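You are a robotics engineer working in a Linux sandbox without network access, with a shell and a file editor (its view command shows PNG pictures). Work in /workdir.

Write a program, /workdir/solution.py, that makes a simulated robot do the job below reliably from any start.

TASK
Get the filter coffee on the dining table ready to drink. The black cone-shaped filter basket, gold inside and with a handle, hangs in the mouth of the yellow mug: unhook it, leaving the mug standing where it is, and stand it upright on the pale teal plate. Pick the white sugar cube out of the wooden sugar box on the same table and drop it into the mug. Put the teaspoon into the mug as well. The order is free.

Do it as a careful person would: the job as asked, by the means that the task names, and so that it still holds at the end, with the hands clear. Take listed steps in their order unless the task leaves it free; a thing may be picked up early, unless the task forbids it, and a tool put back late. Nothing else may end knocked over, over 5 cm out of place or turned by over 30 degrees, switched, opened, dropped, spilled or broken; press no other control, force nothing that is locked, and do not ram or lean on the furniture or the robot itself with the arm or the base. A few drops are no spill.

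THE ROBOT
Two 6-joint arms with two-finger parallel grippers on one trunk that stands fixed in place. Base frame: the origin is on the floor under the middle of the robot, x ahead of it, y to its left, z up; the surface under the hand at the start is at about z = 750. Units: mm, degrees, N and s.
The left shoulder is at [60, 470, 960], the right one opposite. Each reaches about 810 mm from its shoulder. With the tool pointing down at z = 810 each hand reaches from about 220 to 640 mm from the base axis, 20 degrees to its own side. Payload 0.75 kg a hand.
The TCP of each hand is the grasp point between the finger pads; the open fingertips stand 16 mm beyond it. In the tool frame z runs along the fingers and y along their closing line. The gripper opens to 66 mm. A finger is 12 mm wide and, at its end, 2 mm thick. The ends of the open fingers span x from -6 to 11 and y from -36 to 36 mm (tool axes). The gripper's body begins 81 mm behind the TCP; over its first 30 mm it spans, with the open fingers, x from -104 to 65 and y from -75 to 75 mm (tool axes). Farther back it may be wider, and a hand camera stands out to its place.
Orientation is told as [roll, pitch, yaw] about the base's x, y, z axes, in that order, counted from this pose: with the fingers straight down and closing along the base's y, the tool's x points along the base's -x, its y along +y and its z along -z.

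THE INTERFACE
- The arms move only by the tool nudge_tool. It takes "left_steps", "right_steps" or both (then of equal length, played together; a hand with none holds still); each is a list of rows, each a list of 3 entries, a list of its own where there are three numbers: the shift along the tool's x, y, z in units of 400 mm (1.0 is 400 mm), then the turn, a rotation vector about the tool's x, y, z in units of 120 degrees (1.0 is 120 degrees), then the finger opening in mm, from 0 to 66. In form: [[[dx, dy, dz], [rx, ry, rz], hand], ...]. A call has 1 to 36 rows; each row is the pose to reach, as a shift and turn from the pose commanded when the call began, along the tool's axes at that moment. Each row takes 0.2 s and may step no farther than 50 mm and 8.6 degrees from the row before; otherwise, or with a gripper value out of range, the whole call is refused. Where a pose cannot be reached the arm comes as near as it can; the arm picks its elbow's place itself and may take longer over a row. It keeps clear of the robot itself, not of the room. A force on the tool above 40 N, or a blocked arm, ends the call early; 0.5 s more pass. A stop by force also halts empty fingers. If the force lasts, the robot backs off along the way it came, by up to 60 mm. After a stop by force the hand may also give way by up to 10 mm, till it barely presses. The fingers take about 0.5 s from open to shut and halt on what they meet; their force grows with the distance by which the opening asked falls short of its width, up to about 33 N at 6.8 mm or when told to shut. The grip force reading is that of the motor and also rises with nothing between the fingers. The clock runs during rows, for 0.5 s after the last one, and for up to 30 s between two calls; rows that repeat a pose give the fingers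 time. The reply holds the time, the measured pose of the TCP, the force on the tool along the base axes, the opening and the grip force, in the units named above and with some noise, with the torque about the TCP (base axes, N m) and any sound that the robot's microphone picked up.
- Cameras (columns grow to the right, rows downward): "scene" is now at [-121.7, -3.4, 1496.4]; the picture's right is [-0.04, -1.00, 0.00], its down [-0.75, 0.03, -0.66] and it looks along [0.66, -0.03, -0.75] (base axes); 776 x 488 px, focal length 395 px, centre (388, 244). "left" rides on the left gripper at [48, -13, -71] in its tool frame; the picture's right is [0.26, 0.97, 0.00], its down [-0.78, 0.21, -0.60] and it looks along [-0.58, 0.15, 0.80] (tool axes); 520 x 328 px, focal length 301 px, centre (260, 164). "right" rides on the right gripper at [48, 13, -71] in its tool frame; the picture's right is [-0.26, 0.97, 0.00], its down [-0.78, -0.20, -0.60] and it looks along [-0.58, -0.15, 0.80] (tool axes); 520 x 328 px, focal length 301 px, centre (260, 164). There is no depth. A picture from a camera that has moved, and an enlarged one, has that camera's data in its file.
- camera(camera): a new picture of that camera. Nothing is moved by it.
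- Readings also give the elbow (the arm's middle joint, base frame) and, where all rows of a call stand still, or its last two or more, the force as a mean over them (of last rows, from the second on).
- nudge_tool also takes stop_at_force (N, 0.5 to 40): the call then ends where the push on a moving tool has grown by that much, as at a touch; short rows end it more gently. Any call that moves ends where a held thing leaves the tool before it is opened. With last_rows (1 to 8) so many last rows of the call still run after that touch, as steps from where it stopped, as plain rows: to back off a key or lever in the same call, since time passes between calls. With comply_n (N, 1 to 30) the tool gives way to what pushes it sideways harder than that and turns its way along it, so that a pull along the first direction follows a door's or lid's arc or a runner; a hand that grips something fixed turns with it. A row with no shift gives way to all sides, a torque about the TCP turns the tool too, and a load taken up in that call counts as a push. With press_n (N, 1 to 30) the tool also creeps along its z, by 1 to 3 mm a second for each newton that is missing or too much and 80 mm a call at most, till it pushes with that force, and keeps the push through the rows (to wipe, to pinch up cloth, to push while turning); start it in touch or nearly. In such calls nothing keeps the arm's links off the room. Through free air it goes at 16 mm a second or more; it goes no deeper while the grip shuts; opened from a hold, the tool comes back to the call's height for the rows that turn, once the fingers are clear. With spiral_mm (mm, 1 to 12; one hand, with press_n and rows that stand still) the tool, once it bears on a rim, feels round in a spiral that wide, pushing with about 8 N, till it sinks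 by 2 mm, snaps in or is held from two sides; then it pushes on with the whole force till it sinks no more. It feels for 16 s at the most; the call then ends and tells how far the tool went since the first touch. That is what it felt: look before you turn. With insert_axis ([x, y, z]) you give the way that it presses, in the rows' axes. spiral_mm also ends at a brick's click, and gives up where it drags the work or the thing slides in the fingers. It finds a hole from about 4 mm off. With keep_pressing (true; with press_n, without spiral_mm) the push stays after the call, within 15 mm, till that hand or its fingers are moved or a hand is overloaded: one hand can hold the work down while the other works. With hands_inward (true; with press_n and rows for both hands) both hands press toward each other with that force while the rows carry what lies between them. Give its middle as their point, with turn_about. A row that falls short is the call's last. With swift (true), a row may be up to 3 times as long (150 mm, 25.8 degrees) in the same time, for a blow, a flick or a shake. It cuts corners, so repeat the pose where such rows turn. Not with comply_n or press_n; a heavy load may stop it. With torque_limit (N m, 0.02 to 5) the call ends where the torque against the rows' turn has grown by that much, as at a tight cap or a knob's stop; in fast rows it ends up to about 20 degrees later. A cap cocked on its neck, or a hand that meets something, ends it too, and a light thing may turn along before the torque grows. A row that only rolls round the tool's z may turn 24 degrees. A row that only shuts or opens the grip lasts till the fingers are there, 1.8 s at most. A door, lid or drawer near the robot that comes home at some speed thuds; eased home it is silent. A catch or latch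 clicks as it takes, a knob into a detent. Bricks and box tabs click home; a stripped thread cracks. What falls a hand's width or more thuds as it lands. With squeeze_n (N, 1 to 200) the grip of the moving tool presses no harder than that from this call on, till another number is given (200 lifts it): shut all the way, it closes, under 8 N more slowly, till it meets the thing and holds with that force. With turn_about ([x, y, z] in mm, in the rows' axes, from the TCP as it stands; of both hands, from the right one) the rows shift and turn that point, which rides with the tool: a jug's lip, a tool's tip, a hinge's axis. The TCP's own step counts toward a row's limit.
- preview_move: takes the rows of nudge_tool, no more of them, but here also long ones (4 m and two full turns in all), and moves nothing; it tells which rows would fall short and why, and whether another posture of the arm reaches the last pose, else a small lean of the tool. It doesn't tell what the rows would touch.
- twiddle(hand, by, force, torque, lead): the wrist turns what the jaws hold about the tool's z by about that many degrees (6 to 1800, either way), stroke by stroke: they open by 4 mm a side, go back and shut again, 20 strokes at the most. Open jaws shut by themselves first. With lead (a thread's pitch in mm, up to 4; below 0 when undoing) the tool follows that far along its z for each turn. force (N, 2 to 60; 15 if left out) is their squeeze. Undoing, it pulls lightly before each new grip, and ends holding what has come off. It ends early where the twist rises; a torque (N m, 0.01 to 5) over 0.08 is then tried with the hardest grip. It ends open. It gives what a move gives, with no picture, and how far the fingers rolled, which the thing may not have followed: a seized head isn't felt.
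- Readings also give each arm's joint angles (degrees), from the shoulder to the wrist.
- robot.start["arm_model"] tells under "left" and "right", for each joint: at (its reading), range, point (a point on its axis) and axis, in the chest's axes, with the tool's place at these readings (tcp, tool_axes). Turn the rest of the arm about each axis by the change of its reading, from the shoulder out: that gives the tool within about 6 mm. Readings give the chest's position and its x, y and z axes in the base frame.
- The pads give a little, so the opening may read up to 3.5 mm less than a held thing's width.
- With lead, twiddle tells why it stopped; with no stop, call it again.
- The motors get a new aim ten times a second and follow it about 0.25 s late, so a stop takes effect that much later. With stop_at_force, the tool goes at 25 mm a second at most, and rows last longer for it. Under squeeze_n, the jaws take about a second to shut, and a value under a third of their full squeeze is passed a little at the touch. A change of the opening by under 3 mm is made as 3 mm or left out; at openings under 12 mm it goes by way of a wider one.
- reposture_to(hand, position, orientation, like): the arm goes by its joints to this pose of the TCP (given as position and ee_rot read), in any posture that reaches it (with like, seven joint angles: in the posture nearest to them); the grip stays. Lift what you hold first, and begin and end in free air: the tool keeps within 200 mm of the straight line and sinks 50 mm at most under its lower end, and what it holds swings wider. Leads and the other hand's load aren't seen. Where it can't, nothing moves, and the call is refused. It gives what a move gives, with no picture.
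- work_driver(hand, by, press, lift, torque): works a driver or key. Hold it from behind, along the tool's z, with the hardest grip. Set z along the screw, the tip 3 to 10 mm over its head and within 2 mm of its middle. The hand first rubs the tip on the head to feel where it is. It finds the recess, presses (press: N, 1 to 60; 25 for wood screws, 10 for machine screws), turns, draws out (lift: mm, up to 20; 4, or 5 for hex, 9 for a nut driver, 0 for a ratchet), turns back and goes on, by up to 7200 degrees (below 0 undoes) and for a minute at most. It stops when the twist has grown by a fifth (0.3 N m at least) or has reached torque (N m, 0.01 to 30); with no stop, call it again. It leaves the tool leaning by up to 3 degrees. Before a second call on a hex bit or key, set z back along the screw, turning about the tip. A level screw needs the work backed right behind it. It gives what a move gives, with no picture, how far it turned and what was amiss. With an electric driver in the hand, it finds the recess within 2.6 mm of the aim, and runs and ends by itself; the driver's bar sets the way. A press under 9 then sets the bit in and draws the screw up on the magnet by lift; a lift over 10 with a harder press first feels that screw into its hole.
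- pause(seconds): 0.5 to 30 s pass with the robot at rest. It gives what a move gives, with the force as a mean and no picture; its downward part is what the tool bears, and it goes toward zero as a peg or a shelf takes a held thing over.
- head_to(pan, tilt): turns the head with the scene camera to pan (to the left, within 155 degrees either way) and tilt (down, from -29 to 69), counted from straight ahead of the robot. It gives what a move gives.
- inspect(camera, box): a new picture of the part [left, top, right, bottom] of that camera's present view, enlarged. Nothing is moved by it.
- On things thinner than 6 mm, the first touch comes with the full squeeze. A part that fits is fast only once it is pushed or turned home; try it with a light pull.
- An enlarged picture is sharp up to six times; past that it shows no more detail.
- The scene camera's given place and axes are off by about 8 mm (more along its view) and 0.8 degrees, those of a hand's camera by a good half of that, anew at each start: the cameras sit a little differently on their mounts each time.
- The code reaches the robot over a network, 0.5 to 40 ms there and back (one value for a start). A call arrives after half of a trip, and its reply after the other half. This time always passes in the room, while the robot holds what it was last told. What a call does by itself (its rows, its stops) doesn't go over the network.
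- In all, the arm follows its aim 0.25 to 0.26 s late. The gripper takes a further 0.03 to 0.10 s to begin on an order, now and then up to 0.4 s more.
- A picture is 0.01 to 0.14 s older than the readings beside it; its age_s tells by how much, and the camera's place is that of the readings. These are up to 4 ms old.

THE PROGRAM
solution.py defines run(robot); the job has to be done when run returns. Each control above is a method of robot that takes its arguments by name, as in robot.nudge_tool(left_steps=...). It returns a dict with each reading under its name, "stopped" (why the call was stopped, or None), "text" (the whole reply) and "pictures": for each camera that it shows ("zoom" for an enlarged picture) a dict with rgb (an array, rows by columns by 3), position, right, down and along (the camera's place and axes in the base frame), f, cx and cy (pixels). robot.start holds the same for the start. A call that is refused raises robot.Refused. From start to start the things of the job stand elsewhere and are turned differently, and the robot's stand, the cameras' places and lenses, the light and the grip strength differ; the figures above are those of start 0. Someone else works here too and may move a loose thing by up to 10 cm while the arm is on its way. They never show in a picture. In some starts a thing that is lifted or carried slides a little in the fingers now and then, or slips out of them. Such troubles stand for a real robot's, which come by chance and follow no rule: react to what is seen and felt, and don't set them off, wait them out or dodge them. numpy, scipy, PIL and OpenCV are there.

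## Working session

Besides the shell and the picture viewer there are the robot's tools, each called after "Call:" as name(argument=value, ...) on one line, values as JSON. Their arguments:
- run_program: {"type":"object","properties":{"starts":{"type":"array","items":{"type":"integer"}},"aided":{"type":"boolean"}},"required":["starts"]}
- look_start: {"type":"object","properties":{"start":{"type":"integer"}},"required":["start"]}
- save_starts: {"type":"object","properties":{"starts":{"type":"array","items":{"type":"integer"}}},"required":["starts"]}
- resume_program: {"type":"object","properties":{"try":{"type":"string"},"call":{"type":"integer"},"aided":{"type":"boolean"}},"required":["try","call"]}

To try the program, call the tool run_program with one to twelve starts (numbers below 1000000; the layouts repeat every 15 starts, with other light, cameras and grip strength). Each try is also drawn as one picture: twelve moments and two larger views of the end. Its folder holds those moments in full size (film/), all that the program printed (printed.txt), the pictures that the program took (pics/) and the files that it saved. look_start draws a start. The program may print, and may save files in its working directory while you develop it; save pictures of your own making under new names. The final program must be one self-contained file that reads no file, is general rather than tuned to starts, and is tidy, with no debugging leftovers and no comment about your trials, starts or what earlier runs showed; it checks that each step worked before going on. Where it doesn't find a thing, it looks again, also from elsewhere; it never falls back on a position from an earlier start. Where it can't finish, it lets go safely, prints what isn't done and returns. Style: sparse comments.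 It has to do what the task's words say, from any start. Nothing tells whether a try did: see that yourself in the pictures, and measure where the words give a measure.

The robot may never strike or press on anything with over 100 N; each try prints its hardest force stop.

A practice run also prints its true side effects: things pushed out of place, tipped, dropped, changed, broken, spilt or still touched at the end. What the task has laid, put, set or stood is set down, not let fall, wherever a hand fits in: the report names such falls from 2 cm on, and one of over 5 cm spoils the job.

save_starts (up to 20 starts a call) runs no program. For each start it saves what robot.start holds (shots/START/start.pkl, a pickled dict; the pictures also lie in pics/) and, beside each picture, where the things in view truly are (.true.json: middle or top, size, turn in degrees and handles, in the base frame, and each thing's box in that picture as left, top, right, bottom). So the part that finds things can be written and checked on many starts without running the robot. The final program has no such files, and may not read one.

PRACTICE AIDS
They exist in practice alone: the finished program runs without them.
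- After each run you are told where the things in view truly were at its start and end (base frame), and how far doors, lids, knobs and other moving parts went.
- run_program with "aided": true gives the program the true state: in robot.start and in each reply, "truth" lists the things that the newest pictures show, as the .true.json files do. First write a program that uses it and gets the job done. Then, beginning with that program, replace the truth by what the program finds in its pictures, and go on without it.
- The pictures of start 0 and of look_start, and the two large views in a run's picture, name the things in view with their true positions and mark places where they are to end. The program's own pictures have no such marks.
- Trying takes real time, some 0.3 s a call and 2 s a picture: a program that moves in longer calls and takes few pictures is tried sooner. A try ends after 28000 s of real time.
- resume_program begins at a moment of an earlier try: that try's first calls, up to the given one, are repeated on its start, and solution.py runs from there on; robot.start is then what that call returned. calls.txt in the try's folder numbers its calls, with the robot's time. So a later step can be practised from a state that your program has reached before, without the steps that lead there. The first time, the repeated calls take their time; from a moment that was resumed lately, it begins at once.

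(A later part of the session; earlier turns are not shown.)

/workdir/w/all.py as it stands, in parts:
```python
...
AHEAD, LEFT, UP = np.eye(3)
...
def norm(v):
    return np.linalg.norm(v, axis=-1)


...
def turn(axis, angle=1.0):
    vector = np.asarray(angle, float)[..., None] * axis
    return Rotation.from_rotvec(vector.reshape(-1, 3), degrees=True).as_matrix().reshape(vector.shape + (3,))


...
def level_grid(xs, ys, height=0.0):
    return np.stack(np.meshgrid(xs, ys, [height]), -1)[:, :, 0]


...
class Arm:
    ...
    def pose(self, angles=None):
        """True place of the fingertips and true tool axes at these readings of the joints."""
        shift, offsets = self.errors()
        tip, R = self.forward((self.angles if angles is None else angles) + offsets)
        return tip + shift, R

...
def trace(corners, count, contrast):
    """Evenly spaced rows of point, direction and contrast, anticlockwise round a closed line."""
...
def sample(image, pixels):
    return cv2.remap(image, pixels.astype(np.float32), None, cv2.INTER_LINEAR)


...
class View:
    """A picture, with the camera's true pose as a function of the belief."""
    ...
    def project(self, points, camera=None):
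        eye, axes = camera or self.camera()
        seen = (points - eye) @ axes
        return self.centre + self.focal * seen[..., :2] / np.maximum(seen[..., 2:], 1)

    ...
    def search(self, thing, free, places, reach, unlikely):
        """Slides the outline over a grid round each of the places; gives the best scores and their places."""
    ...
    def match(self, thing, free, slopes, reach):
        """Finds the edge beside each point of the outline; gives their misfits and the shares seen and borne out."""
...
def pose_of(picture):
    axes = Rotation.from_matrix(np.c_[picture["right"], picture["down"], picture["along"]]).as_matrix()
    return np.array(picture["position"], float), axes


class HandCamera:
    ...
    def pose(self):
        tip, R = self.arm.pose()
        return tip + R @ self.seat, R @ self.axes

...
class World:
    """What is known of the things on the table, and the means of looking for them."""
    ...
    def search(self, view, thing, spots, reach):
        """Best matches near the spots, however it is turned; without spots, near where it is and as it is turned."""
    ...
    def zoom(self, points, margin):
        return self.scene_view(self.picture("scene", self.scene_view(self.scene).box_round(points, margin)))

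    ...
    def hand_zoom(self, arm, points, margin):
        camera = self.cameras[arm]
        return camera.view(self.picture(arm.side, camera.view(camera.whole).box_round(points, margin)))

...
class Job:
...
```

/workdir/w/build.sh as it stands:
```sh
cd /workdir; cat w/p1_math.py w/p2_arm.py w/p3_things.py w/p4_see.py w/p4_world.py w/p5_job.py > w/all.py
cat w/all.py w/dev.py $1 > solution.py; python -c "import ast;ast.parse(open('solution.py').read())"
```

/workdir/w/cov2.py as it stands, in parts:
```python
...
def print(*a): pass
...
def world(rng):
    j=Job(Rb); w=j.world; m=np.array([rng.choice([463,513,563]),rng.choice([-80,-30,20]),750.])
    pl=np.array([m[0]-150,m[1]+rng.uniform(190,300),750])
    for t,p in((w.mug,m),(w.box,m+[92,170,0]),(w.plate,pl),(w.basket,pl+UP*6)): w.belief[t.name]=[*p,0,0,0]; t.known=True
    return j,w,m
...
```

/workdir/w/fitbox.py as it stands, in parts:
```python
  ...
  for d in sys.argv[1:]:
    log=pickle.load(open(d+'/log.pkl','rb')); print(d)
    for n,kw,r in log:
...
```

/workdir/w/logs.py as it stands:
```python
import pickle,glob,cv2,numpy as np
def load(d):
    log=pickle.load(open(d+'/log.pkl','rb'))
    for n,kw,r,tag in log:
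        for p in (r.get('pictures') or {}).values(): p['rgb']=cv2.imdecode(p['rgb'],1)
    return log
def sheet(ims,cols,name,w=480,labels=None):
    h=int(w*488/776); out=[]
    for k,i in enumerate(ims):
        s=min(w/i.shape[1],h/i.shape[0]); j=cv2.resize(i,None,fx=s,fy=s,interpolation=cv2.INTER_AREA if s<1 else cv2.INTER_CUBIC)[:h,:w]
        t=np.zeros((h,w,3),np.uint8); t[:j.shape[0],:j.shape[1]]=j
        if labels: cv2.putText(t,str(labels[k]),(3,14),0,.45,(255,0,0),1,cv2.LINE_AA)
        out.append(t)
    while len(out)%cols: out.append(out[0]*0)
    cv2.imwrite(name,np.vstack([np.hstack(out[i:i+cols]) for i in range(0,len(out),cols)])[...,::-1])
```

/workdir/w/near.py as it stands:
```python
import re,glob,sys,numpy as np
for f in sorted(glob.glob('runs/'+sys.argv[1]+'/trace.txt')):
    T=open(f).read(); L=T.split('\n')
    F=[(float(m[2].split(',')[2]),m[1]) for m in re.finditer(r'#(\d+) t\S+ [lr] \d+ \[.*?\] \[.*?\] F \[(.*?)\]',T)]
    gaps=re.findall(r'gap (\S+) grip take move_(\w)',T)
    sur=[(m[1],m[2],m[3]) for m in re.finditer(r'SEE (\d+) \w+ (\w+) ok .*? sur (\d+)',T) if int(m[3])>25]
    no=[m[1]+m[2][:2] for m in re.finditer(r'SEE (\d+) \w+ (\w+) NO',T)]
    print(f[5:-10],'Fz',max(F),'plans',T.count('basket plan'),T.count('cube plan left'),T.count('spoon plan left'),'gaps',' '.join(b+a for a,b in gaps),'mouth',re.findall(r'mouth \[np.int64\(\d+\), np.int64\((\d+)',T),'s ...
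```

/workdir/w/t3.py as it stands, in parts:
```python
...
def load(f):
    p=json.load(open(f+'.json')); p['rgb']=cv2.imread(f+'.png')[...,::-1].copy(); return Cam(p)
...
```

```bash
cd /workdir; awk '/spoon plan left/{f=1} f' runs/046_start90346/trace.txt | cut -c1-190; python w/near.py '045*' | cut -c1-150; python w/near.py '046*' | cut -c1-150; python - <<'EOF'
import glob,cv2,numpy as np
fs=sorted(glob.glob('runs/046_start90346/pics/*zoom.png'))[-6:]
ims=[]
for f in fs:
    im=cv2.imread(f); h,w=im.shape[:2]; k=min(420/w,280/h); im=cv2.resize(im,None,fx=k,fy=k,interpolation=cv2.INTER_AREA)[:280,:420]
    c=np.zeros((280,420,3),np.uint8); c[:im.shape[0],:im.shape[1]]=im; cv2.putText(c,f[-12:-9],(4,18),0,0.6,(0,0,255),2); ims.append(c)
cv2.imwrite('w/fail_90346.png',np.vstack([np.hstack(ims[i:i+3]) for i in (0,3)]))
EOF
```

```text
spoon plan left 692221.5916126177 [62.  0.  0.] [ -59.6    1.1   -0.     0.9   91.9 -150.4]
spoon plan right 0.031487906476109814 [104. 180.  30.] [ 21.7  45.  -95.9  47.4  37.3  73.2]
  #74 t100.4 r 19 [ 439.9 -238.1  837.3] [1.2, 29.3, -89.0] F [4.4, -0.4, 5.4] gap 30.0 follow travel close_in
  #75 inspect right None
     SEE 75 right spoon ok sc 0.30 seen 0.55 bo 1.00 sur 2 [ 440.7 -178.9  750.    -0.1   -0.    90.2] [ 0.4  0.5  2.3  1.6  1.2 -1.6]
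  #76 t102.1 r 5 [ 435.2 -238.   788. ] [0.0, 28.5, -90.2] F [-1.8, -1.5, 5.5] gap 30.0 follow glide steer
  #77 inspect right None
     SEE 77 right spoon ok sc 0.23 seen 0.41 bo 1.02 sur 0 [ 440.5 -179.   750.    -0.1   -0.    90.1] [ 0.4  0.6  2.3  1.5  1.2 -1.6]
  #78 t103.3 r 3 [ 435.9 -223.5  762.2] [0.5, 28.6, -90.1] F [-12.5, -5.9, 5.8] gap 30.0 follow glide steer
  #79 inspect right None
     SEE 79 right spoon ok sc 0.25 seen 0.45 bo 1.00 sur 0 [ 440.5 -178.8  750.    -0.1   -0.    90. ] [ 0.4  0.5  2.4  1.6  1.2 -1.6]
  #80 t104.4 r 2 [ 437.8 -217.1  754.5] [0.6, 28.5, -90.0] F [-11.7, -5.6, 5.4] gap 30.0 follow glide steer
  #81 t105.3 r 2 [ 438.2 -216.4  752.2] [0.7, 28.6, -89.9] F [-9.1, -4.1, 6.7] gap 30.0 follow glide shift
  #82 t106.3 r 2 [ 437.9 -216.4  750.1] [0.7, 28.6, -90.0] F [-9.5, -5.0, 6.1] gap 30.0 follow glide shift
  #83 t107.2 r 2 [ 438.4 -216.   749.3] [0.8, 28.7, -89.8] F [-11.9, -6.7, 10.3] gap 29.6 follow glide shift
  #84 t108.1 r 2 [ 438.8 -216.   749.1] [0.9, 28.8, -89.8] F [-16.2, -9.3, 14.6] gap 28.9 follow glide shift
touch move_spoon 13.9 [2.3 2.1 0.9 0.2]
  #85 t108.9 r 1 [ 438.8 -216.   749.2] [0.9, 28.8, -89.8] F [-10.2, -6.4, 8.2] gap 28.9 touch_down move_spoon place_spoon
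  #86 t110.0 r 2 [ 440.2 -215.6  749.7] [1.2, 28.9, -89.6] F [-3.2, -2.1, 5.0] gap 10.5 grip take move_spoon
  #87 t112.3 r 9 [ 437.5 -216.   813.5] [0.6, 28.8, -90.1] F [-2.8, -0.1, -10.2] gap 10.5 follow glide shift
  #88 t113.9 r 5 [ 439.  -217.   858.2] [0.9, 28.6, -90.5] F [-2.1, 0.1, -9.8] gap 10.5 follow glide shift
mug plan right 0.02408952118742036 [528.6 -28.1 879.8] [ 55.1  35.1 -57.  -53.8  45.3  82.3]
  #89 t119.1 r 23 [542.4 -19.9 972.5] [1.5, -49.5, 3.3] F [-15.6, -21.9, -3.5] gap 10.5 follow travel into_mug
  #90 inspect scene None
     SEE 90 scene mug ok sc 0.47 seen 1.00 bo 0.76 sur -1 [512.8 -29.  750.1  -0.1  -0.3  -8.7] [ 0.9 -2.9  5.2 -0.1 -0.2  0. ]
  #91 t121.9 r 11 [524.6 -18.  884.9] [2.0, -49.3, 3.8] F [3.3, 5.0, 5.5] gap 9.4 follow glide steer
  #92 t122.8 r 2 [523.6 -18.1 881.4] [2.1, -49.3, 3.7] F [3.5, 4.8, 5.4] gap 9.4 follow glide steer
  #93 t123.8 r 2 [523.  -18.4 877.8] [2.0, -49.3, 3.8] F [1.9, 2.6, 5.1] gap 9.4 follow glide shift
  #94 t124.7 r 2 [523.2 -18.1 874.6] [2.0, -49.3, 3.8] F [2.6, 3.2, 5.3] gap 9.4 follow glide shift
  #95 t125.6 r 2 [523.4 -17.5 872.2] [2.0, -49.5, 3.9] F [3.1, 3.0, 5.0] gap 9.4 follow glide shift
  #96 t127.1 r 2 [523.  -18.6 867.7] [1.6, -49.4, 4.1] F [-7.2, -10.5, -0.6] gap 0.0 follow glide shift
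  #96 !! stopped in row 2 (right hand): the held thing left the tool; the commanded pose is now the measured one []
touch none move_spoon [3.6 3.2 2.4]
  #97 t128.2 r 2 [523.  -18.5 867.7] [1.7, -49.4, 4.0] F [-2.9, -4.3, -0.9] gap 35.9 grip let_go move_spoon
  #98 t130.0 r 6 [522.3 -18.8 916.8] [1.7, -49.5, 4.0] F [-0.1, -2.2, -9.0] gap 35.9 follow glide shift
  #99 t134.1 r 18 [ 332.  -402.5 1076.5] [0.0, -1.8, -1.1] F [12.8, 5.1, 5.9] gap 35.9 follow travel park
  #102 inspect scene None
     SEE 102 scene mug ok sc 0.45 seen 1.00 bo 0.77 sur -1 [512.6 -29.8 750.1  -0.1  -0.4  -6.9] [ 1.3 -3.1  5.4 -0.1 -0.1  0. ]
  #103 inspect scene None
mouth [np.int64(581), np.int64(345), np.int64(171)]
Done.
cpu 21
045_start90324 Fz (17.9, '85') plans 1 1 1 gaps b2.2 c14.8 s10.8 mouth ['759'] sur [] no 68cu
045_start90325 Fz (9.5, '126') plans 1 3 1 gaps b2.1 c15.1 s10.7 mouth ['794'] sur [('57', 'cube'), ('78', 'cube')] no 52cu 97cu
045_start90326 Fz (14.9, '40') plans 1 1 1 gaps b2.2 c15.0 s10.9 mouth ['713'] sur [] no 70cu
045_start90327 Fz (16.2, '86') plans 1 1 1 gaps b4.9 c15.0 s10.8 mouth ['1232'] sur [] no 67cu 92mu
045_start90328 Fz (18.8, '39') plans 1 1 2 gaps b2.1 c14.8 s10.6 mouth ['2014'] sur [('76', 'spoon'), ('80', 'spoon')] no 68cu
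045_start90329 Fz (20.7, '39') plans 1 1 1 gaps b4.3 c14.9 s10.8 mouth ['664'] sur [] no 66cu
045_start90330 Fz (17.9, '38') plans 1 1 1 gaps b2.3 c14.8 s10.5 mouth ['865'] sur [] no 66cu
045_start90331 Fz (17.2, '40') plans 1 2 1 gaps b2.0 c15.3 s10.5 mouth ['2205'] sur [('61', 'cube')] no 56cu 78cu
045_start90332 Fz (20.0, '37') plans 1 1 1 gaps b2.0 c14.8 s10.7 mouth ['967'] sur [] no 64cu
045_start90333 Fz (19.7, '83') plans 1 1 1 gaps b1.9 c14.9 s10.6 mouth ['1277'] sur [] no 66cu
045_start90334 Fz (18.8, '87') plans 1 1 1 gaps b2.3 c14.8 s10.6 mouth ['1071'] sur [] no 69cu
045_start90335 Fz (20.6, '39') plans 1 1 1 gaps b1.9 c14.8 s10.7 mouth ['2167'] sur [] no 66cu
046_start90336 Fz (18.1, '86') plans 1 1 1 gaps b2.7 c14.8 s10.5 mouth ['593'] sur [] no 66cu
046_start90337 Fz (27.1, '33') plans 1 1 1 gaps b2.4 c14.9 s10.8 mouth ['873'] sur [] no 61cu
046_start90338 Fz (15.1, '38') plans 1 1 1 gaps b2.1 c15.0 s10.8 mouth ['2258'] sur [] no 66cu
046_start90339 Fz (18.9, '93') plans 1 2 1 gaps b2.2 c14.8 s10.4 mouth ['1018'] sur [('57', 'cube')] no 52cu 75cu
046_start90340 Fz (14.0, '86') plans 1 1 2 gaps b2.5 c15.1 s10.6 s10.6 mouth ['0', '678'] sur [] no 67cu
046_start90341 Fz (17.2, '40') plans 1 1 1 gaps b5.1 c15.0 s10.8 mouth ['1239'] sur [] no 67cu 89mu
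046_start90342 Fz (18.2, '86') plans 1 1 1 gaps b5.2 c15.1 s10.9 mouth ['1024'] sur [] no 70cu 92mu
046_start90343 Fz (20.6, '39') plans 1 1 1 gaps b2.2 c14.9 s10.8 mouth ['2111'] sur [] no 69cu
046_start90344 Fz (18.1, '42') plans 1 1 1 gaps b4.4 c15.0 s10.7 mouth ['694'] sur [] no 73cu
046_start90345 Fz (17.5, '88') plans 1 1 1 gaps b2.1 c15.0 s10.5 mouth ['907'] sur [('17', 'box'), ('50', 'box')] no 17ba 17pl 71cu
046_start90346 Fz (16.1, '39') plans 1 1 1 gaps b2.0 c14.8 s10.5 mouth ['345'] sur [] no 31pl 69cu
046_start90347 Fz (20.0, '40') plans 1 1 1 gaps b4.9 c14.8 s10.8 mouth ['836'] sur [] no 67cu
```

View /workdir/w/fail_90346.png

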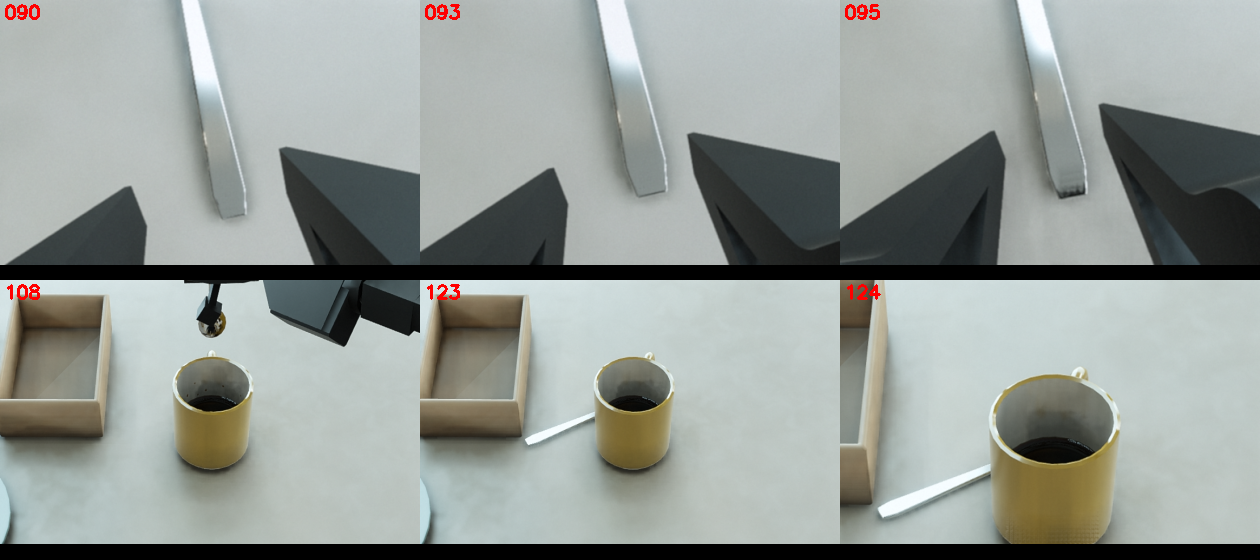

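```bash
cd /workdir; cat > w/hover.py <<'EOF'
import glob,cv2,numpy as np,pickle,re,sys
ims=[]
for d in sys.argv[1:]:
    d=glob.glob('runs/'+d)[0]; log=pickle.load(open(d+'/log.pkl','rb')); T=open(d+'/trace.txt').read()
    i=T.rindex('mug plan'); n=int(re.search(r'#(\d+) inspect scene',T[i:]).group(1))
    print(d,n,T[i:].split('\n')[0][:70],[l.split('gap')[1].split()[0] for l in T[i:].split('\n') if ' gap ' in l][:7])
    im=cv2.imdecode(log[n][2]['pictures']['zoom']['rgb'],1)[...,::-1]; h,w=im.shape[:2]
    im=np.ascontiguousarray(im[:int(h*.62),int(w*.33):int(w*.70)]); im=cv2.resize(im,(300,320),interpolation=cv2.INTER_CUBIC); cv2.putText(im,d[-5:],(4,310),0,0.6,(0,0,255),2); ims.append(im)
while len(ims)%4: ims.append(0*ims[0])
cv2.imwrite('w/hover.png',np.vstack([np.hstack(ims[i:i+4]) for i in range(0,len(ims),4)]))
EOF
python w/hover.py 046_start90346 045_start90331 043_start70201 046_start90347 045_start90332 045_start90334 045_start90335 046_start90338
```

```text
runs/046_start90346 90 mug plan right 0.02408952118742036 [528.6 -28.1 879.8] [ 55.1  35.1 -5 ['10.5', '9.4', '9.4', '9.4', '9.4', '9.4', '0.0']
runs/045_start90331 100 mug plan right 0.02399999232718465 [528.7 -28.7 879.9] [ 55.3  35.4 -5 ['10.2', '10.2', '10.2', '10.2', '10.2', '10.2', '10.2']
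runs/043_start70201 119 mug plan right 0.023990260521096412 [528.3 -29.3 880. ] [ 55.1  35.2 - ['10.7', '10.7', '10.7', '10.7', '10.7', '10.7', '10.7']
runs/046_start90347 91 mug plan right 0.023483030694913296 [514.5 -15.  879.8] [ 33.5  34.6 - ['10.8', '10.8', '10.8', '10.8', '10.8', '10.8', '10.8']
runs/045_start90332 88 mug plan right 0.022903419244048796 [513.5 -15.  879.9] [ 33.4  35.  - ['10.7', '10.7', '10.7', '10.7', '10.7', '10.7', '10.7']
runs/045_start90334 93 mug plan right 0.023810606577579625 [513.6 -13.7 879.8] [ 34.2  35.6 - ['10.6', '10.6', '10.6', '10.6', '10.6', '10.6', '10.6']
runs/045_start90335 89 mug plan right 0.023806263896488513 [528.7 -30.1 879.7] [ 54.7  34.3 - ['10.7', '10.7', '10.7', '10.7', '10.7', '10.7', '10.7']
runs/046_start90338 87 mug plan right 0.023457927909685133 [528.1 -29.8 879.8] [ 53.3  34.5 - ['10.8', '10.8', '10.8', '10.8', '10.8', '10.8', '10.8']
```

View /workdir/w/hover.png

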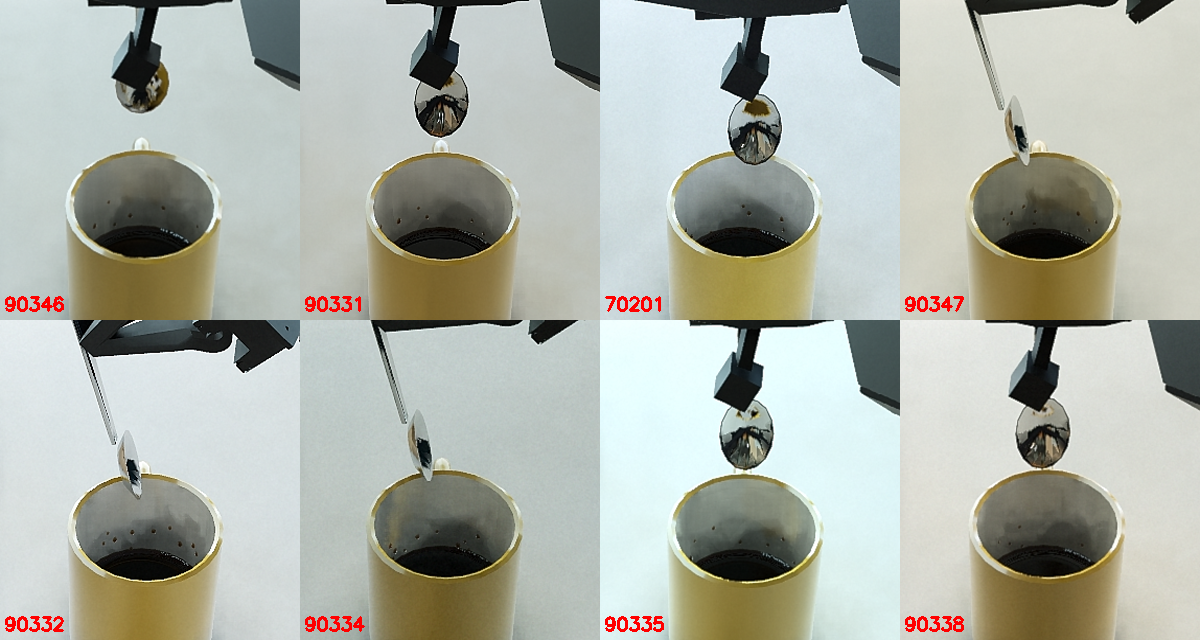

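```bash
cd /workdir; ls runs/046_start90346/pics | sed -n 1,400p | grep png | tail -32 | tr '\n' ' '; python - <<'EOF'
import pickle
log=pickle.load(open('runs/046_start90346/log.pkl','rb'))
for n in range(84,100): print(n,log[n][0],list((log[n][2].get('pictures') or {}).keys()))
EOF
```

```text
012_zoom.png 013_zoom.png 016_left.png 020_right.png 022_zoom.png 023_zoom.png 024_zoom.png 027_zoom.png 029_zoom.png 031_zoom.png 036_zoom.png 052_zoom.png 053_zoom.png 055_zoom.png 056_zoom.png 057_zoom.png 058_zoom.png 061_zoom.png 063_zoom.png 065_zoom.png 076_zoom.png 083_zoom.png 084_zoom.png 085_zoom.png 086_zoom.png 087_zoom.png 090_zoom.png 093_zoom.png 095_zoom.png 108_zoom.png 123_zoom.png 124_zoom.png 84 nudge_tool []
85 nudge_tool []
86 nudge_tool []
87 nudge_tool []
88 nudge_tool []
89 nudge_tool []
90 inspect ['zoom']
91 nudge_tool []
92 nudge_tool []
93 nudge_tool []
94 nudge_tool []
95 nudge_tool []
96 nudge_tool []
97 nudge_tool []
98 nudge_tool []
99 nudge_tool []
```

```bash
cd /workdir; cat > w/hack_held.py <<'EOF'

# practice only: pictures of the held spoon at various slants
_into=Job.into_mug; _check=World.check; _held=[]; _now={}
def snap(w,arm,tag):
    c=w.cameras[arm]; tip,R=arm.pose(); v=w.hand_zoom(arm,(tip+R@[8,0,4])[None],42); r=w.robot.log[-1][2]
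    _held.append(dict(tag=tag,side=arm.side,pic=r['pictures']['zoom'],seat=c.seat,axes=c.axes,gap=arm.gap,R=R,tip=tip,to_bowl=_now['to_bowl'],truth=[t for t in r.get('truth',[]) if t['name']=='teaspoon']))
    pickle.dump(_held,open('held.pkl','wb'))
_dip=Job.dip_plan
def dip_plan(self,arm,to_bowl):
    _now['to_bowl']=to_bowl
    if arm.holding: _now['arm']=arm; snap(self.world,arm,'lift')
    return _dip(self,arm,to_bowl)
Job.dip_plan=dip_plan
def check(w,thing,spot=None):
    ok=_check(w,thing,spot); arm=_now.pop('arm',None)
    if arm and arm.holding: snap(w,arm,'hover')
    return ok
World.check=check
_sp=Job.spoon_pinches
def spoon_pinches(self,arm,origin,yaw,hold,flip,slant):
    rng=np.random.default_rng(int(abs(self.world.robot.start['left_position'][0])*10)); want=rng.choice([12,18,30,36,42,42]); wf=rng.choice([0,180,180])
    tips,R,risks=_sp(self,arm,origin,yaw,hold,flip,slant)
    return tips,R,risks+0.3*(slant!=want)+0.1*(flip!=wf)
Job.spoon_pinches=spoon_pinches
Job.place_cube=lambda self:True
EOF
sh w/build.sh w/hack_held.py
```

```text
(no output)
```

Call:
run_program(starts=[0,1,2,3,4,5,6,7,10,11], aided=true)

```text
start 0: the program ran to its end; ended at 135 s after 90 calls; force stops 0; side effects: none; picture: runs/047_start0/film.png
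truly, at the start (base frame, mm): filter basket middle [474.0, -30.0, 882.0], turned 0.0 degrees; teal plate middle [328.0, 269.0, 758.0], turned -30.0 degrees; sugar cube middle [540.0, 140.0, 762.0], turned 0.0 degrees; yellow mug middle [475.0, -30.0, 796.0], turned 0.0 degrees; teaspoon middle [390.0, -180.0, 753.0], turned 90.0 degrees; wooden sugar box middle [555.0, 140.0, 777.0], turned 0.0 degrees
truly, at the end (base frame, mm): filter basket middle [337.0, 287.0, 796.0], turned 67.0 degrees; teal plate middle [328.0, 269.0, 758.0], turned -30.0 degrees; sugar cube middle [540.0, 140.0, 762.0], turned 0.0 degrees; yellow mug middle [475.0, -30.0, 796.0], turned 0.0 degrees; teaspoon middle [460.0, -23.0, 808.0], turned -79.0 degrees
Done.
cpu 22

start 1: the program ran to its end; ended at 130 s after 88 calls; force stops 0; side effects: none; picture: runs/047_start1/film.png
truly, at the start (base frame, mm): filter basket middle [524.0, -30.0, 882.0], turned 0.0 degrees; teal plate middle [399.0, 262.0, 758.0], turned 176.0 degrees; sugar cube middle [590.0, 140.0, 762.0], turned 0.0 degrees; yellow mug middle [525.0, -30.0, 796.0], turned 0.0 degrees; teaspoon middle [440.0, -180.0, 753.0], turned 90.0 degrees; wooden sugar box middle [605.0, 140.0, 777.0], turned 0.0 degrees
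truly, at the end (base frame, mm): filter basket middle [407.0, 276.0, 796.0], turned 61.0 degrees; teal plate middle [399.0, 262.0, 758.0], turned 176.0 degrees; sugar cube middle [590.0, 140.0, 762.0], turned 0.0 degrees; yellow mug middle [525.0, -30.0, 796.0], turned 0.0 degrees; teaspoon middle [516.0, -33.0, 808.0], turned 144.0 degrees
Done.
cpu 22

start 2: the program ran to its end; ended at 129 s after 85 calls; force stops 0; side effects: none; picture: runs/047_start2/film.png
truly, at the start (base frame, mm): filter basket middle [524.0, -30.0, 882.0], turned 0.0 degrees; teal plate middle [350.0, 278.0, 758.0], turned -105.0 degrees; sugar cube middle [590.0, 140.0, 762.0], turned 0.0 degrees; yellow mug middle [525.0, -30.0, 796.0], turned 0.0 degrees; teaspoon middle [440.0, -180.0, 753.0], turned 90.0 degrees; wooden sugar box middle [605.0, 140.0, 777.0], turned 0.0 degrees
truly, at the end (base frame, mm): filter basket middle [357.0, 287.0, 796.0], turned 60.0 degrees; teal plate middle [350.0, 278.0, 758.0], turned -105.0 degrees; sugar cube middle [590.0, 140.0, 762.0], turned 0.0 degrees; yellow mug middle [525.0, -30.0, 796.0], turned 0.0 degrees; teaspoon middle [513.0, -23.0, 809.0], turned -94.0 degrees
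Done.
cpu 22

start 3: the program ran to its end; ended at 133 s after 87 calls; force stops 0; side effects: none; picture: runs/047_start3/film.png
truly, at the start (base frame, mm): filter basket middle [524.0, 20.0, 882.0], turned 0.0 degrees; teal plate middle [340.0, 212.0, 758.0], turned 174.0 degrees; sugar cube middle [590.0, 190.0, 762.0], turned 0.0 degrees; yellow mug middle [525.0, 20.0, 796.0], turned 0.0 degrees; teaspoon middle [440.0, -130.0, 753.0], turned 90.0 degrees; wooden sugar box middle [605.0, 190.0, 777.0], turned 0.0 degrees
truly, at the end (base frame, mm): filter basket middle [352.0, 201.0, 796.0], turned -32.0 degrees; teal plate middle [340.0, 212.0, 758.0], turned 174.0 degrees; sugar cube middle [590.0, 190.0, 762.0], turned 0.0 degrees; yellow mug middle [525.0, 20.0, 796.0], turned 0.0 degrees; teaspoon middle [513.0, 0.0, 816.0], turned 100.0 degrees
Done.
cpu 21

start 4: the program ran to its end; ended at 127 s after 83 calls; force stops 0; side effects: none; picture: runs/047_start4/film.png
truly, at the start (base frame, mm): filter basket middle [524.0, -30.0, 882.0], turned 0.0 degrees; teal plate middle [383.0, 158.0, 758.0], turned -88.0 degrees; sugar cube middle [590.0, 140.0, 762.0], turned 0.0 degrees; yellow mug middle [525.0, -30.0, 796.0], turned 0.0 degrees; teaspoon middle [440.0, -180.0, 753.0], turned 90.0 degrees; wooden sugar box middle [605.0, 140.0, 777.0], turned 0.0 degrees
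truly, at the end (base frame, mm): filter basket middle [396.0, 166.0, 796.0], turned 40.0 degrees; teal plate middle [383.0, 158.0, 758.0], turned -89.0 degrees; sugar cube middle [590.0, 140.0, 762.0], turned 0.0 degrees; yellow mug middle [525.0, -30.0, 796.0], turned 0.0 degrees; teaspoon middle [494.0, -11.0, 818.0], turned 10.0 degrees
Done.
cpu 22

start 5: the program ran to its end; ended at 166 s after 102 calls; force stops 0; side effects: none; picture: runs/047_start5/film.png
truly, at the start (base frame, mm): filter basket middle [524.0, -30.0, 882.0], turned 0.0 degrees; teal plate middle [365.0, 266.0, 758.0], turned -75.0 degrees; sugar cube middle [590.0, 140.0, 762.0], turned 0.0 degrees; yellow mug middle [525.0, -30.0, 796.0], turned 0.0 degrees; teaspoon middle [440.0, -180.0, 753.0], turned 90.0 degrees; wooden sugar box middle [605.0, 140.0, 777.0], turned 0.0 degrees
truly, at the end (base frame, mm): filter basket middle [377.0, 278.0, 796.0], turned 60.0 degrees; teal plate middle [365.0, 266.0, 758.0], turned -75.0 degrees; sugar cube middle [590.0, 140.0, 762.0], turned 0.0 degrees; yellow mug middle [525.0, -30.0, 796.0], turned 0.0 degrees; teaspoon middle [440.0, -180.0, 753.0], turned 90.0 degrees
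Not done: teaspoon into the mug
cpu 31

start 6: the program ran to its end; ended at 134 s after 88 calls; force stops 0; side effects: none; picture: runs/047_start6/film.png
truly, at the start (base frame, mm): filter basket middle [474.0, -80.0, 882.0], turned 0.0 degrees; teal plate middle [313.0, 134.0, 758.0], turned -30.0 degrees; sugar cube middle [540.0, 90.0, 762.0], turned 0.0 degrees; yellow mug middle [475.0, -80.0, 796.0], turned 0.0 degrees; teaspoon middle [390.0, -230.0, 753.0], turned 90.0 degrees; wooden sugar box middle [555.0, 90.0, 777.0], turned 0.0 degrees
truly, at the end (base frame, mm): filter basket middle [321.0, 155.0, 796.0], turned 61.0 degrees; teal plate middle [313.0, 134.0, 758.0], turned -30.0 degrees; sugar cube middle [540.0, 90.0, 762.0], turned 0.0 degrees; yellow mug middle [475.0, -80.0, 796.0], turned 0.0 degrees; teaspoon middle [461.0, -73.0, 808.0], turned -77.0 degrees
Done.
cpu 22

start 7: the program ran to its end; ended at 126 s after 83 calls; force stops 0; side effects: none; picture: runs/047_start7/film.png
truly, at the start (base frame, mm): filter basket middle [474.0, -30.0, 882.0], turned 0.0 degrees; teal plate middle [307.0, 278.0, 758.0], turned 75.0 degrees; sugar cube middle [540.0, 140.0, 762.0], turned 0.0 degrees; yellow mug middle [475.0, -30.0, 796.0], turned 0.0 degrees; teaspoon middle [390.0, -180.0, 753.0], turned 90.0 degrees; wooden sugar box middle [555.0, 140.0, 777.0], turned 0.0 degrees
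truly, at the end (base frame, mm): filter basket middle [316.0, 297.0, 796.0], turned 68.0 degrees; teal plate middle [307.0, 278.0, 758.0], turned 75.0 degrees; sugar cube middle [540.0, 140.0, 762.0], turned 0.0 degrees; yellow mug middle [475.0, -30.0, 796.0], turned 0.0 degrees; teaspoon middle [463.0, -23.0, 809.0], turned -95.0 degrees
Done.
cpu 21

start 10: the program ran to its end; ended at 128 s after 83 calls; force stops 0; side effects: none; picture: runs/047_start10/film.png
truly, at the start (base frame, mm): filter basket middle [574.0, -30.0, 882.0], turned 0.0 degrees; teal plate middle [418.0, 157.0, 758.0], turned -87.0 degrees; sugar cube middle [640.0, 140.0, 762.0], turned 0.0 degrees; yellow mug middle [575.0, -30.0, 796.0], turned 0.0 degrees; teaspoon middle [490.0, -180.0, 753.0], turned 90.0 degrees
truly, at the end (base frame, mm): filter basket middle [432.0, 169.0, 796.0], turned 41.0 degrees; teal plate middle [418.0, 157.0, 758.0], turned -87.0 degrees; sugar cube middle [640.0, 140.0, 762.0], turned 0.0 degrees; yellow mug middle [575.0, -30.0, 796.0], turned 0.0 degrees; teaspoon middle [567.0, -29.0, 809.0], turned -175.0 degrees
Done.
cpu 21

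start 11: the program ran to its end; ended at 146 s after 99 calls; force stops 0; side effects: none; picture: runs/047_start11/film.png
truly, at the start (base frame, mm): filter basket middle [574.0, 20.0, 882.0], turned 0.0 degrees; teal plate middle [426.0, 305.0, 758.0], turned -89.0 degrees; sugar cube middle [640.0, 190.0, 762.0], turned 0.0 degrees; yellow mug middle [575.0, 20.0, 796.0], turned 0.0 degrees; teaspoon middle [490.0, -130.0, 753.0], turned 90.0 degrees
truly, at the end (base frame, mm): filter basket middle [442.0, 293.0, 796.0], turned -27.0 degrees; teal plate middle [426.0, 305.0, 758.0], turned -89.0 degrees; sugar cube middle [640.0, 190.0, 762.0], turned 0.0 degrees; yellow mug middle [575.0, 20.0, 796.0], turned 0.0 degrees; teaspoon middle [562.0, 26.0, 809.0], turned -104.0 degrees
Done.
cpu 22
```

```bash
cd /workdir; grep -E "spoon plan right" runs/047_start5/trace.txt | head -3; python - <<'EOF'
import glob,cv2,numpy as np,pickle
ims=[]
for f in sorted(glob.glob('runs/047_*/held.pkl')):
    for h in pickle.load(open(f,'rb')):
        b=h['to_bowl']; a=np.degrees(np.arctan2(b[2],b[0]))
        im=np.ascontiguousarray(h['pic']['rgb'][...,::-1]); H,w=im.shape[:2]; k=min(256/w,200/H); im=cv2.resize(im,None,fx=k,fy=k,interpolation=cv2.INTER_AREA)[:200,:256]
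        c=np.zeros((200,256,3),np.uint8); c[:im.shape[0],:im.shape[1]]=im; cv2.putText(c,f"{f.split('/')[1][9:]} {h['tag']} {a:.0f} g{h['gap']}",(4,18),0,0.55,(0,0,255),2); ims.append(c)
print(len(ims),H,w)
while len(ims)%5: ims.append(0*ims[0])
cv2.imwrite('w/held.png',np.vstack([np.hstack(ims[i:i+5]) for i in range(0,len(ims),5)]))
EOF
```

```text
spoon plan right 0.14666471478772686 [104.   0.  42.] [  16.5   42.5  -97.1   66.1   44.7 -127.3]
spoon plan right 0.14673804201155627 [104.   0.  42.] [  16.6   42.5  -97.2   66.2   44.6 -127.4]
spoon plan right 0.14680003898713484 [104.   0.  42.] [  16.6   42.5  -97.3   66.2   44.6 -127.4]
18 328 520
```

View /workdir/w/held.png

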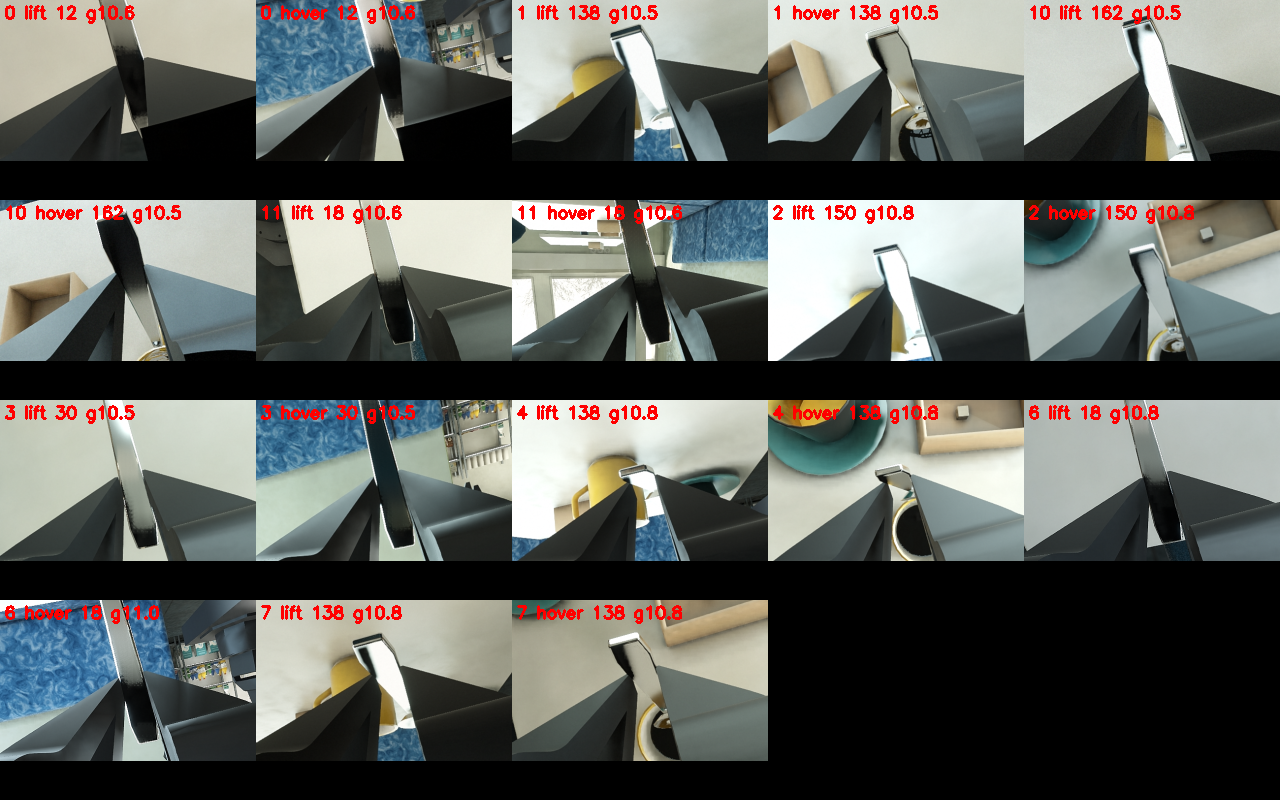

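```bash
cd /workdir; cat w/replay2.py | head -50; ls runs | sed 's/_start.*//' | uniq -c | tail -22 | tr '\n' ' '; nproc; ls runs/*/log.pkl | wc -l
```

```text
# replays the looks of logged runs through the present see(); writes rows to w/rows/<run>/rows.pkl
import sys,time,os; sys.path.insert(0,'w')
from logs import *
exec(open('solution.py').read()); import builtins
def print(*a): _trace.append(' '.join(str(x) for x in a))
for d in sorted(glob.glob('runs/'+sys.argv[1])):
    log=load(d); old=pickle.load(open(d+'/rows.pkl','rb')); _rows.clear(); _trace.clear()
    class Rb:
        start=log[0][2]; log=[]
        def head_to(**k): pass
        def camera(camera): return log[Rb.head+1][2]
    w=World(Rb); last=None
    for i,(n,kw,r,tag) in enumerate(log):
        Rb.log=log[:i+1]
        if n=='head_to': Rb.head=i; w.face_table()
        if n=='nudge_tool':
            for a in w.arms:
                if a.side+'_steps' in kw:
                    b=a.read[0]; a.note(r); w.belief.loosen(a.side,np.sqrt(norm(a.read[0]-b)/100)*np.repeat([.7,.08],3))
                    o=kw[a.side+'_steps'][-1][2]
                    if o==0 and a.opening!=0: last.known=False
                    a.opening=o
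        for row in [x for x in old if x['i']==i]:
            p=list(r['pictures'].values())[0]; t=[t for t in w.things if t.name==row['thing']][0]
            if row['cam']=='scene': v=w.scene_view(p)
            else:
                c=w.cameras[w.arms[row['cam']=='right']]; last=t
                if n=='camera': c.seat_by_fingers(p)
                v=c.view(p)
            if 'known' in row: t.known=t.known and row['known']
            if row['tag']=='wide': spot=row['place'][:3].copy(); spot[2]=756 if t is w.cube and spot[2]>753 else 750; w.see(v,t,[spot],80 if t is w.cube else 110)
            elif t.known: w.see(v,t)
    o='runs/rp_'+d[5:]; os.makedirs(o,exist_ok=True); pickle.dump(_rows,open(o+'/rows.pkl','wb')); open(o+'/trace.txt','w').write('\n'.join(_trace))
     12 028      12 029      12 030      12 031       1 032       1 033       1 034       1 035       1 036       1 037       1 038       1 039       1 040       3 041       8 042      12 043      12 044      12 045      12 046      10 047       2 rp_010      12 rp_011 2
249
```

```bash
cd /workdir; cat > w/hovset.py <<'EOF'
import glob,pickle,re,numpy as np
num=lambda s:np.array(s.split(),float)
out=[]
for d in sorted(sum((glob.glob(f'runs/0{k}_*') for k in (28,29,30,31,41,43,45,46,47)),[])):
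    try: T=open(d+'/trace.txt').read().split('\n'); log=pickle.load(open(d+'/log.pkl','rb'))
    except Exception: continue
    st={}; e=None; lastn=None
    for l in T:
        m=re.match(r'\s+SEE (\d+) (\w+) (\w+) ok .*\[(.*)\] \[(.*)\]',l)
        if m:
            st[m[2]]=num(m[5]); st[m[3]]=num(m[4])
        k=re.match(r'\s+#(\d+) inspect scene',l)
        if k: lastn=int(k[1])
        if l.startswith('spoon plan left'): e=dict(d=d,before=(log[lastn][2]['pictures']['zoom'],dict(st)),start={k:v for k,v in log[0][2].items() if k!='truth'})
        if e is None: continue
        g=re.match(r'\s+#(\d+) t\S+ (\w) .*touch_down move_spoon',l)
        if g and 'grasp' not in e: e['grasp']=({k:v for k,v in log[int(g[1])][2].items() if k!='truth'},dict(st)); e['side']='left' if g[2]=='l' else 'right'
        g=re.match(r'\s+#(\d+) t\S+ (\w) .*travel into_mug',l)
        if g: e['at']=int(g[1])
        if 'at' in e and ' scene mug ' in l and int(l.split()[1])==e['at']+1: e['hover']=(log[e['at']+1][2]['pictures']['zoom'],dict(st),log[e['at']][2])
        if l.startswith('mouth'): e['after']=(log[lastn][2]['pictures']['zoom'],dict(st)); e['line']=l; out.append(e); e=None
print(len(out),sum('hover' in e for e in out)); pickle.dump(out,open('w/hovset.pkl','wb'))
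EOF
python w/hovset.py; ls -la w/hovset.pkl; cat > w/mouth_t.py <<'EOF'
import pickle,cv2,numpy as np
exec(open('w/all.py').read())
def dec(p): return {**p,'rgb':cv2.imdecode(p['rgb'],1)}
def view(p,st):
    eye,axes=pose_of(p); return View(dec(p),lambda:(eye+st['scene'][:3],turn(st['scene'][3:])@axes),'scene')
marks=np.arange(-60,60.); G=level_grid(marks,marks); r=norm(G)
def mouth(p,st):
    v=view(p,st); logs=sample(v.logs[...,0],v.project(st['mug'][:3]+UP*92+G)); return cv2.GaussianBlur(logs-np.median(logs),(0,0),1.5)
rows=[]
for e in pickle.load(open('w/hovset.pkl','rb')):
    c=abs(mouth(*e['after'])-mouth(*e['before']))
    rows.append((e['d'][5:],'hover' in e,[int(((c>t)&(r<R)).sum()) for R,t in ((99,.12),(31,.12),(31,.2),(36,.2),(99,.2))]))
pos=sorted([x for x in rows if x[1]],key=lambda x:x[2][1]); neg=sorted([x for x in rows if not x[1]],key=lambda x:-x[2][0])
print(len(pos),len(neg)); [print(x) for x in pos[:12]]; print(); [print(x) for x in neg[:5]]
EOF
python w/mouth_t.py
```

```text
105 95
-rw-r--r-- 1 agent agent 244501873 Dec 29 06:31 w/hovset.pkl
95 10
('046_start90346', True, [379, 0, 0, 0, 172])
('031_start52173', True, [702, 92, 69, 181, 473])
('046_start90340', True, [813, 101, 19, 176, 500])
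('031_start52176', True, [840, 172, 112, 321, 573])
('043_start70203', True, [813, 194, 99, 257, 480])
('046_start90337', True, [873, 251, 90, 260, 516])
('030_start1170', True, [695, 252, 113, 273, 457])
('031_start52181', True, [719, 263, 0, 56, 309])
('046_start90336', True, [737, 270, 130, 282, 461])
('029_start156', True, [819, 277, 138, 281, 511])
('028_start145', True, [894, 281, 34, 122, 364])
('030_start1161', True, [745, 287, 119, 260, 427])

('031_start52180', False, [522, 172, 92, 117, 322])
('043_start70201', False, [493, 161, 59, 71, 288])
('046_start90340', False, [398, 122, 23, 23, 207])
('031_start52174', False, [185, 24, 0, 0, 2])
('031_start52176', False, [185, 0, 0, 0, 83])
```

```bash
cd /workdir; cat > w/mouth_t2.py <<'EOF'
import pickle,cv2,numpy as np
exec(open('w/mouth_t.py').read().split('rows=[]')[0])
def mouth(p,st,blur):
    v=view(p,st); logs=sample(v.logs[...,0],v.project(st['mug'][:3]+UP*92+G)); return cv2.GaussianBlur(logs-np.median(logs),(0,0),blur)
E=pickle.load(open('w/hovset.pkl','rb'))
for blur in (0.7,1.2):
  M=[(e['d'][5:],'hover' in e and '90346' not in e['d'],mouth(*e['before'],blur),mouth(*e['after'],blur)) for e in E]
  for k in (3,5):
    K=np.ones((k,k))
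    for R in (32,37):
      for t in (.1,.15,.25):
        c=[(int(((np.maximum(a-cv2.dilate(b,K),cv2.erode(b,K)-a)>t)&(r<R)).sum()),ok,n) for n,ok,b,a in M]
        print(blur,k,R,t,'pos',sorted(x[0] for x in c if x[1])[:5],'neg',sorted((x[0] for x in c if not x[1]),reverse=True)[:4])
EOF
python w/mouth_t2.py
```

```text
0.7 3 32 0.1 pos [89, 104, 157, 158, 191] neg [17, 10, 1, 0]
0.7 3 32 0.15 pos [18, 30, 81, 88, 110] neg [3, 2, 0, 0]
0.7 3 32 0.25 pos [0, 2, 8, 15, 38] neg [0, 0, 0, 0]
0.7 3 37 0.1 pos [233, 233, 293, 322, 327] neg [26, 12, 4, 1]
0.7 3 37 0.15 pos [79, 192, 205, 207, 208] neg [4, 2, 0, 0]
0.7 3 37 0.25 pos [39, 69, 83, 97, 126] neg [0, 0, 0, 0]
0.7 5 32 0.1 pos [27, 37, 84, 129, 129] neg [0, 0, 0, 0]
0.7 5 32 0.15 pos [1, 22, 52, 53, 58] neg [0, 0, 0, 0]
0.7 5 32 0.25 pos [0, 0, 0, 10, 28] neg [0, 0, 0, 0]
0.7 5 37 0.1 pos [56, 164, 189, 199, 207] neg [0, 0, 0, 0]
0.7 5 37 0.15 pos [22, 92, 117, 133, 147] neg [0, 0, 0, 0]
0.7 5 37 0.25 pos [14, 22, 48, 60, 60] neg [0, 0, 0, 0]
1.2 3 32 0.1 pos [68, 107, 138, 162, 181] neg [1, 1, 0, 0]
1.2 3 32 0.15 pos [0, 29, 69, 89, 108] neg [0, 0, 0, 0]
1.2 3 32 0.25 pos [0, 1, 2, 13, 30] neg [0, 0, 0, 0]
1.2 3 37 0.1 pos [215, 227, 267, 318, 319] neg [1, 1, 0, 0]
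1.2 3 37 0.15 pos [51, 164, 186, 193, 202] neg [0, 0, 0, 0]
1.2 3 37 0.25 pos [33, 42, 73, 90, 101] neg [0, 0, 0, 0]
1.2 5 32 0.1 pos [10, 31, 87, 119, 123] neg [0, 0, 0, 0]
1.2 5 32 0.15 pos [0, 17, 45, 46, 52] neg [0, 0, 0, 0]
1.2 5 32 0.25 pos [0, 0, 0, 7, 21] neg [0, 0, 0, 0]
1.2 5 37 0.1 pos [33, 157, 170, 193, 205] neg [0, 0, 0, 0]
1.2 5 37 0.15 pos [15, 73, 104, 107, 119] neg [0, 0, 0, 0]
1.2 5 37 0.25 pos [8, 13, 36, 38, 56] neg [0, 0, 0, 0]
```

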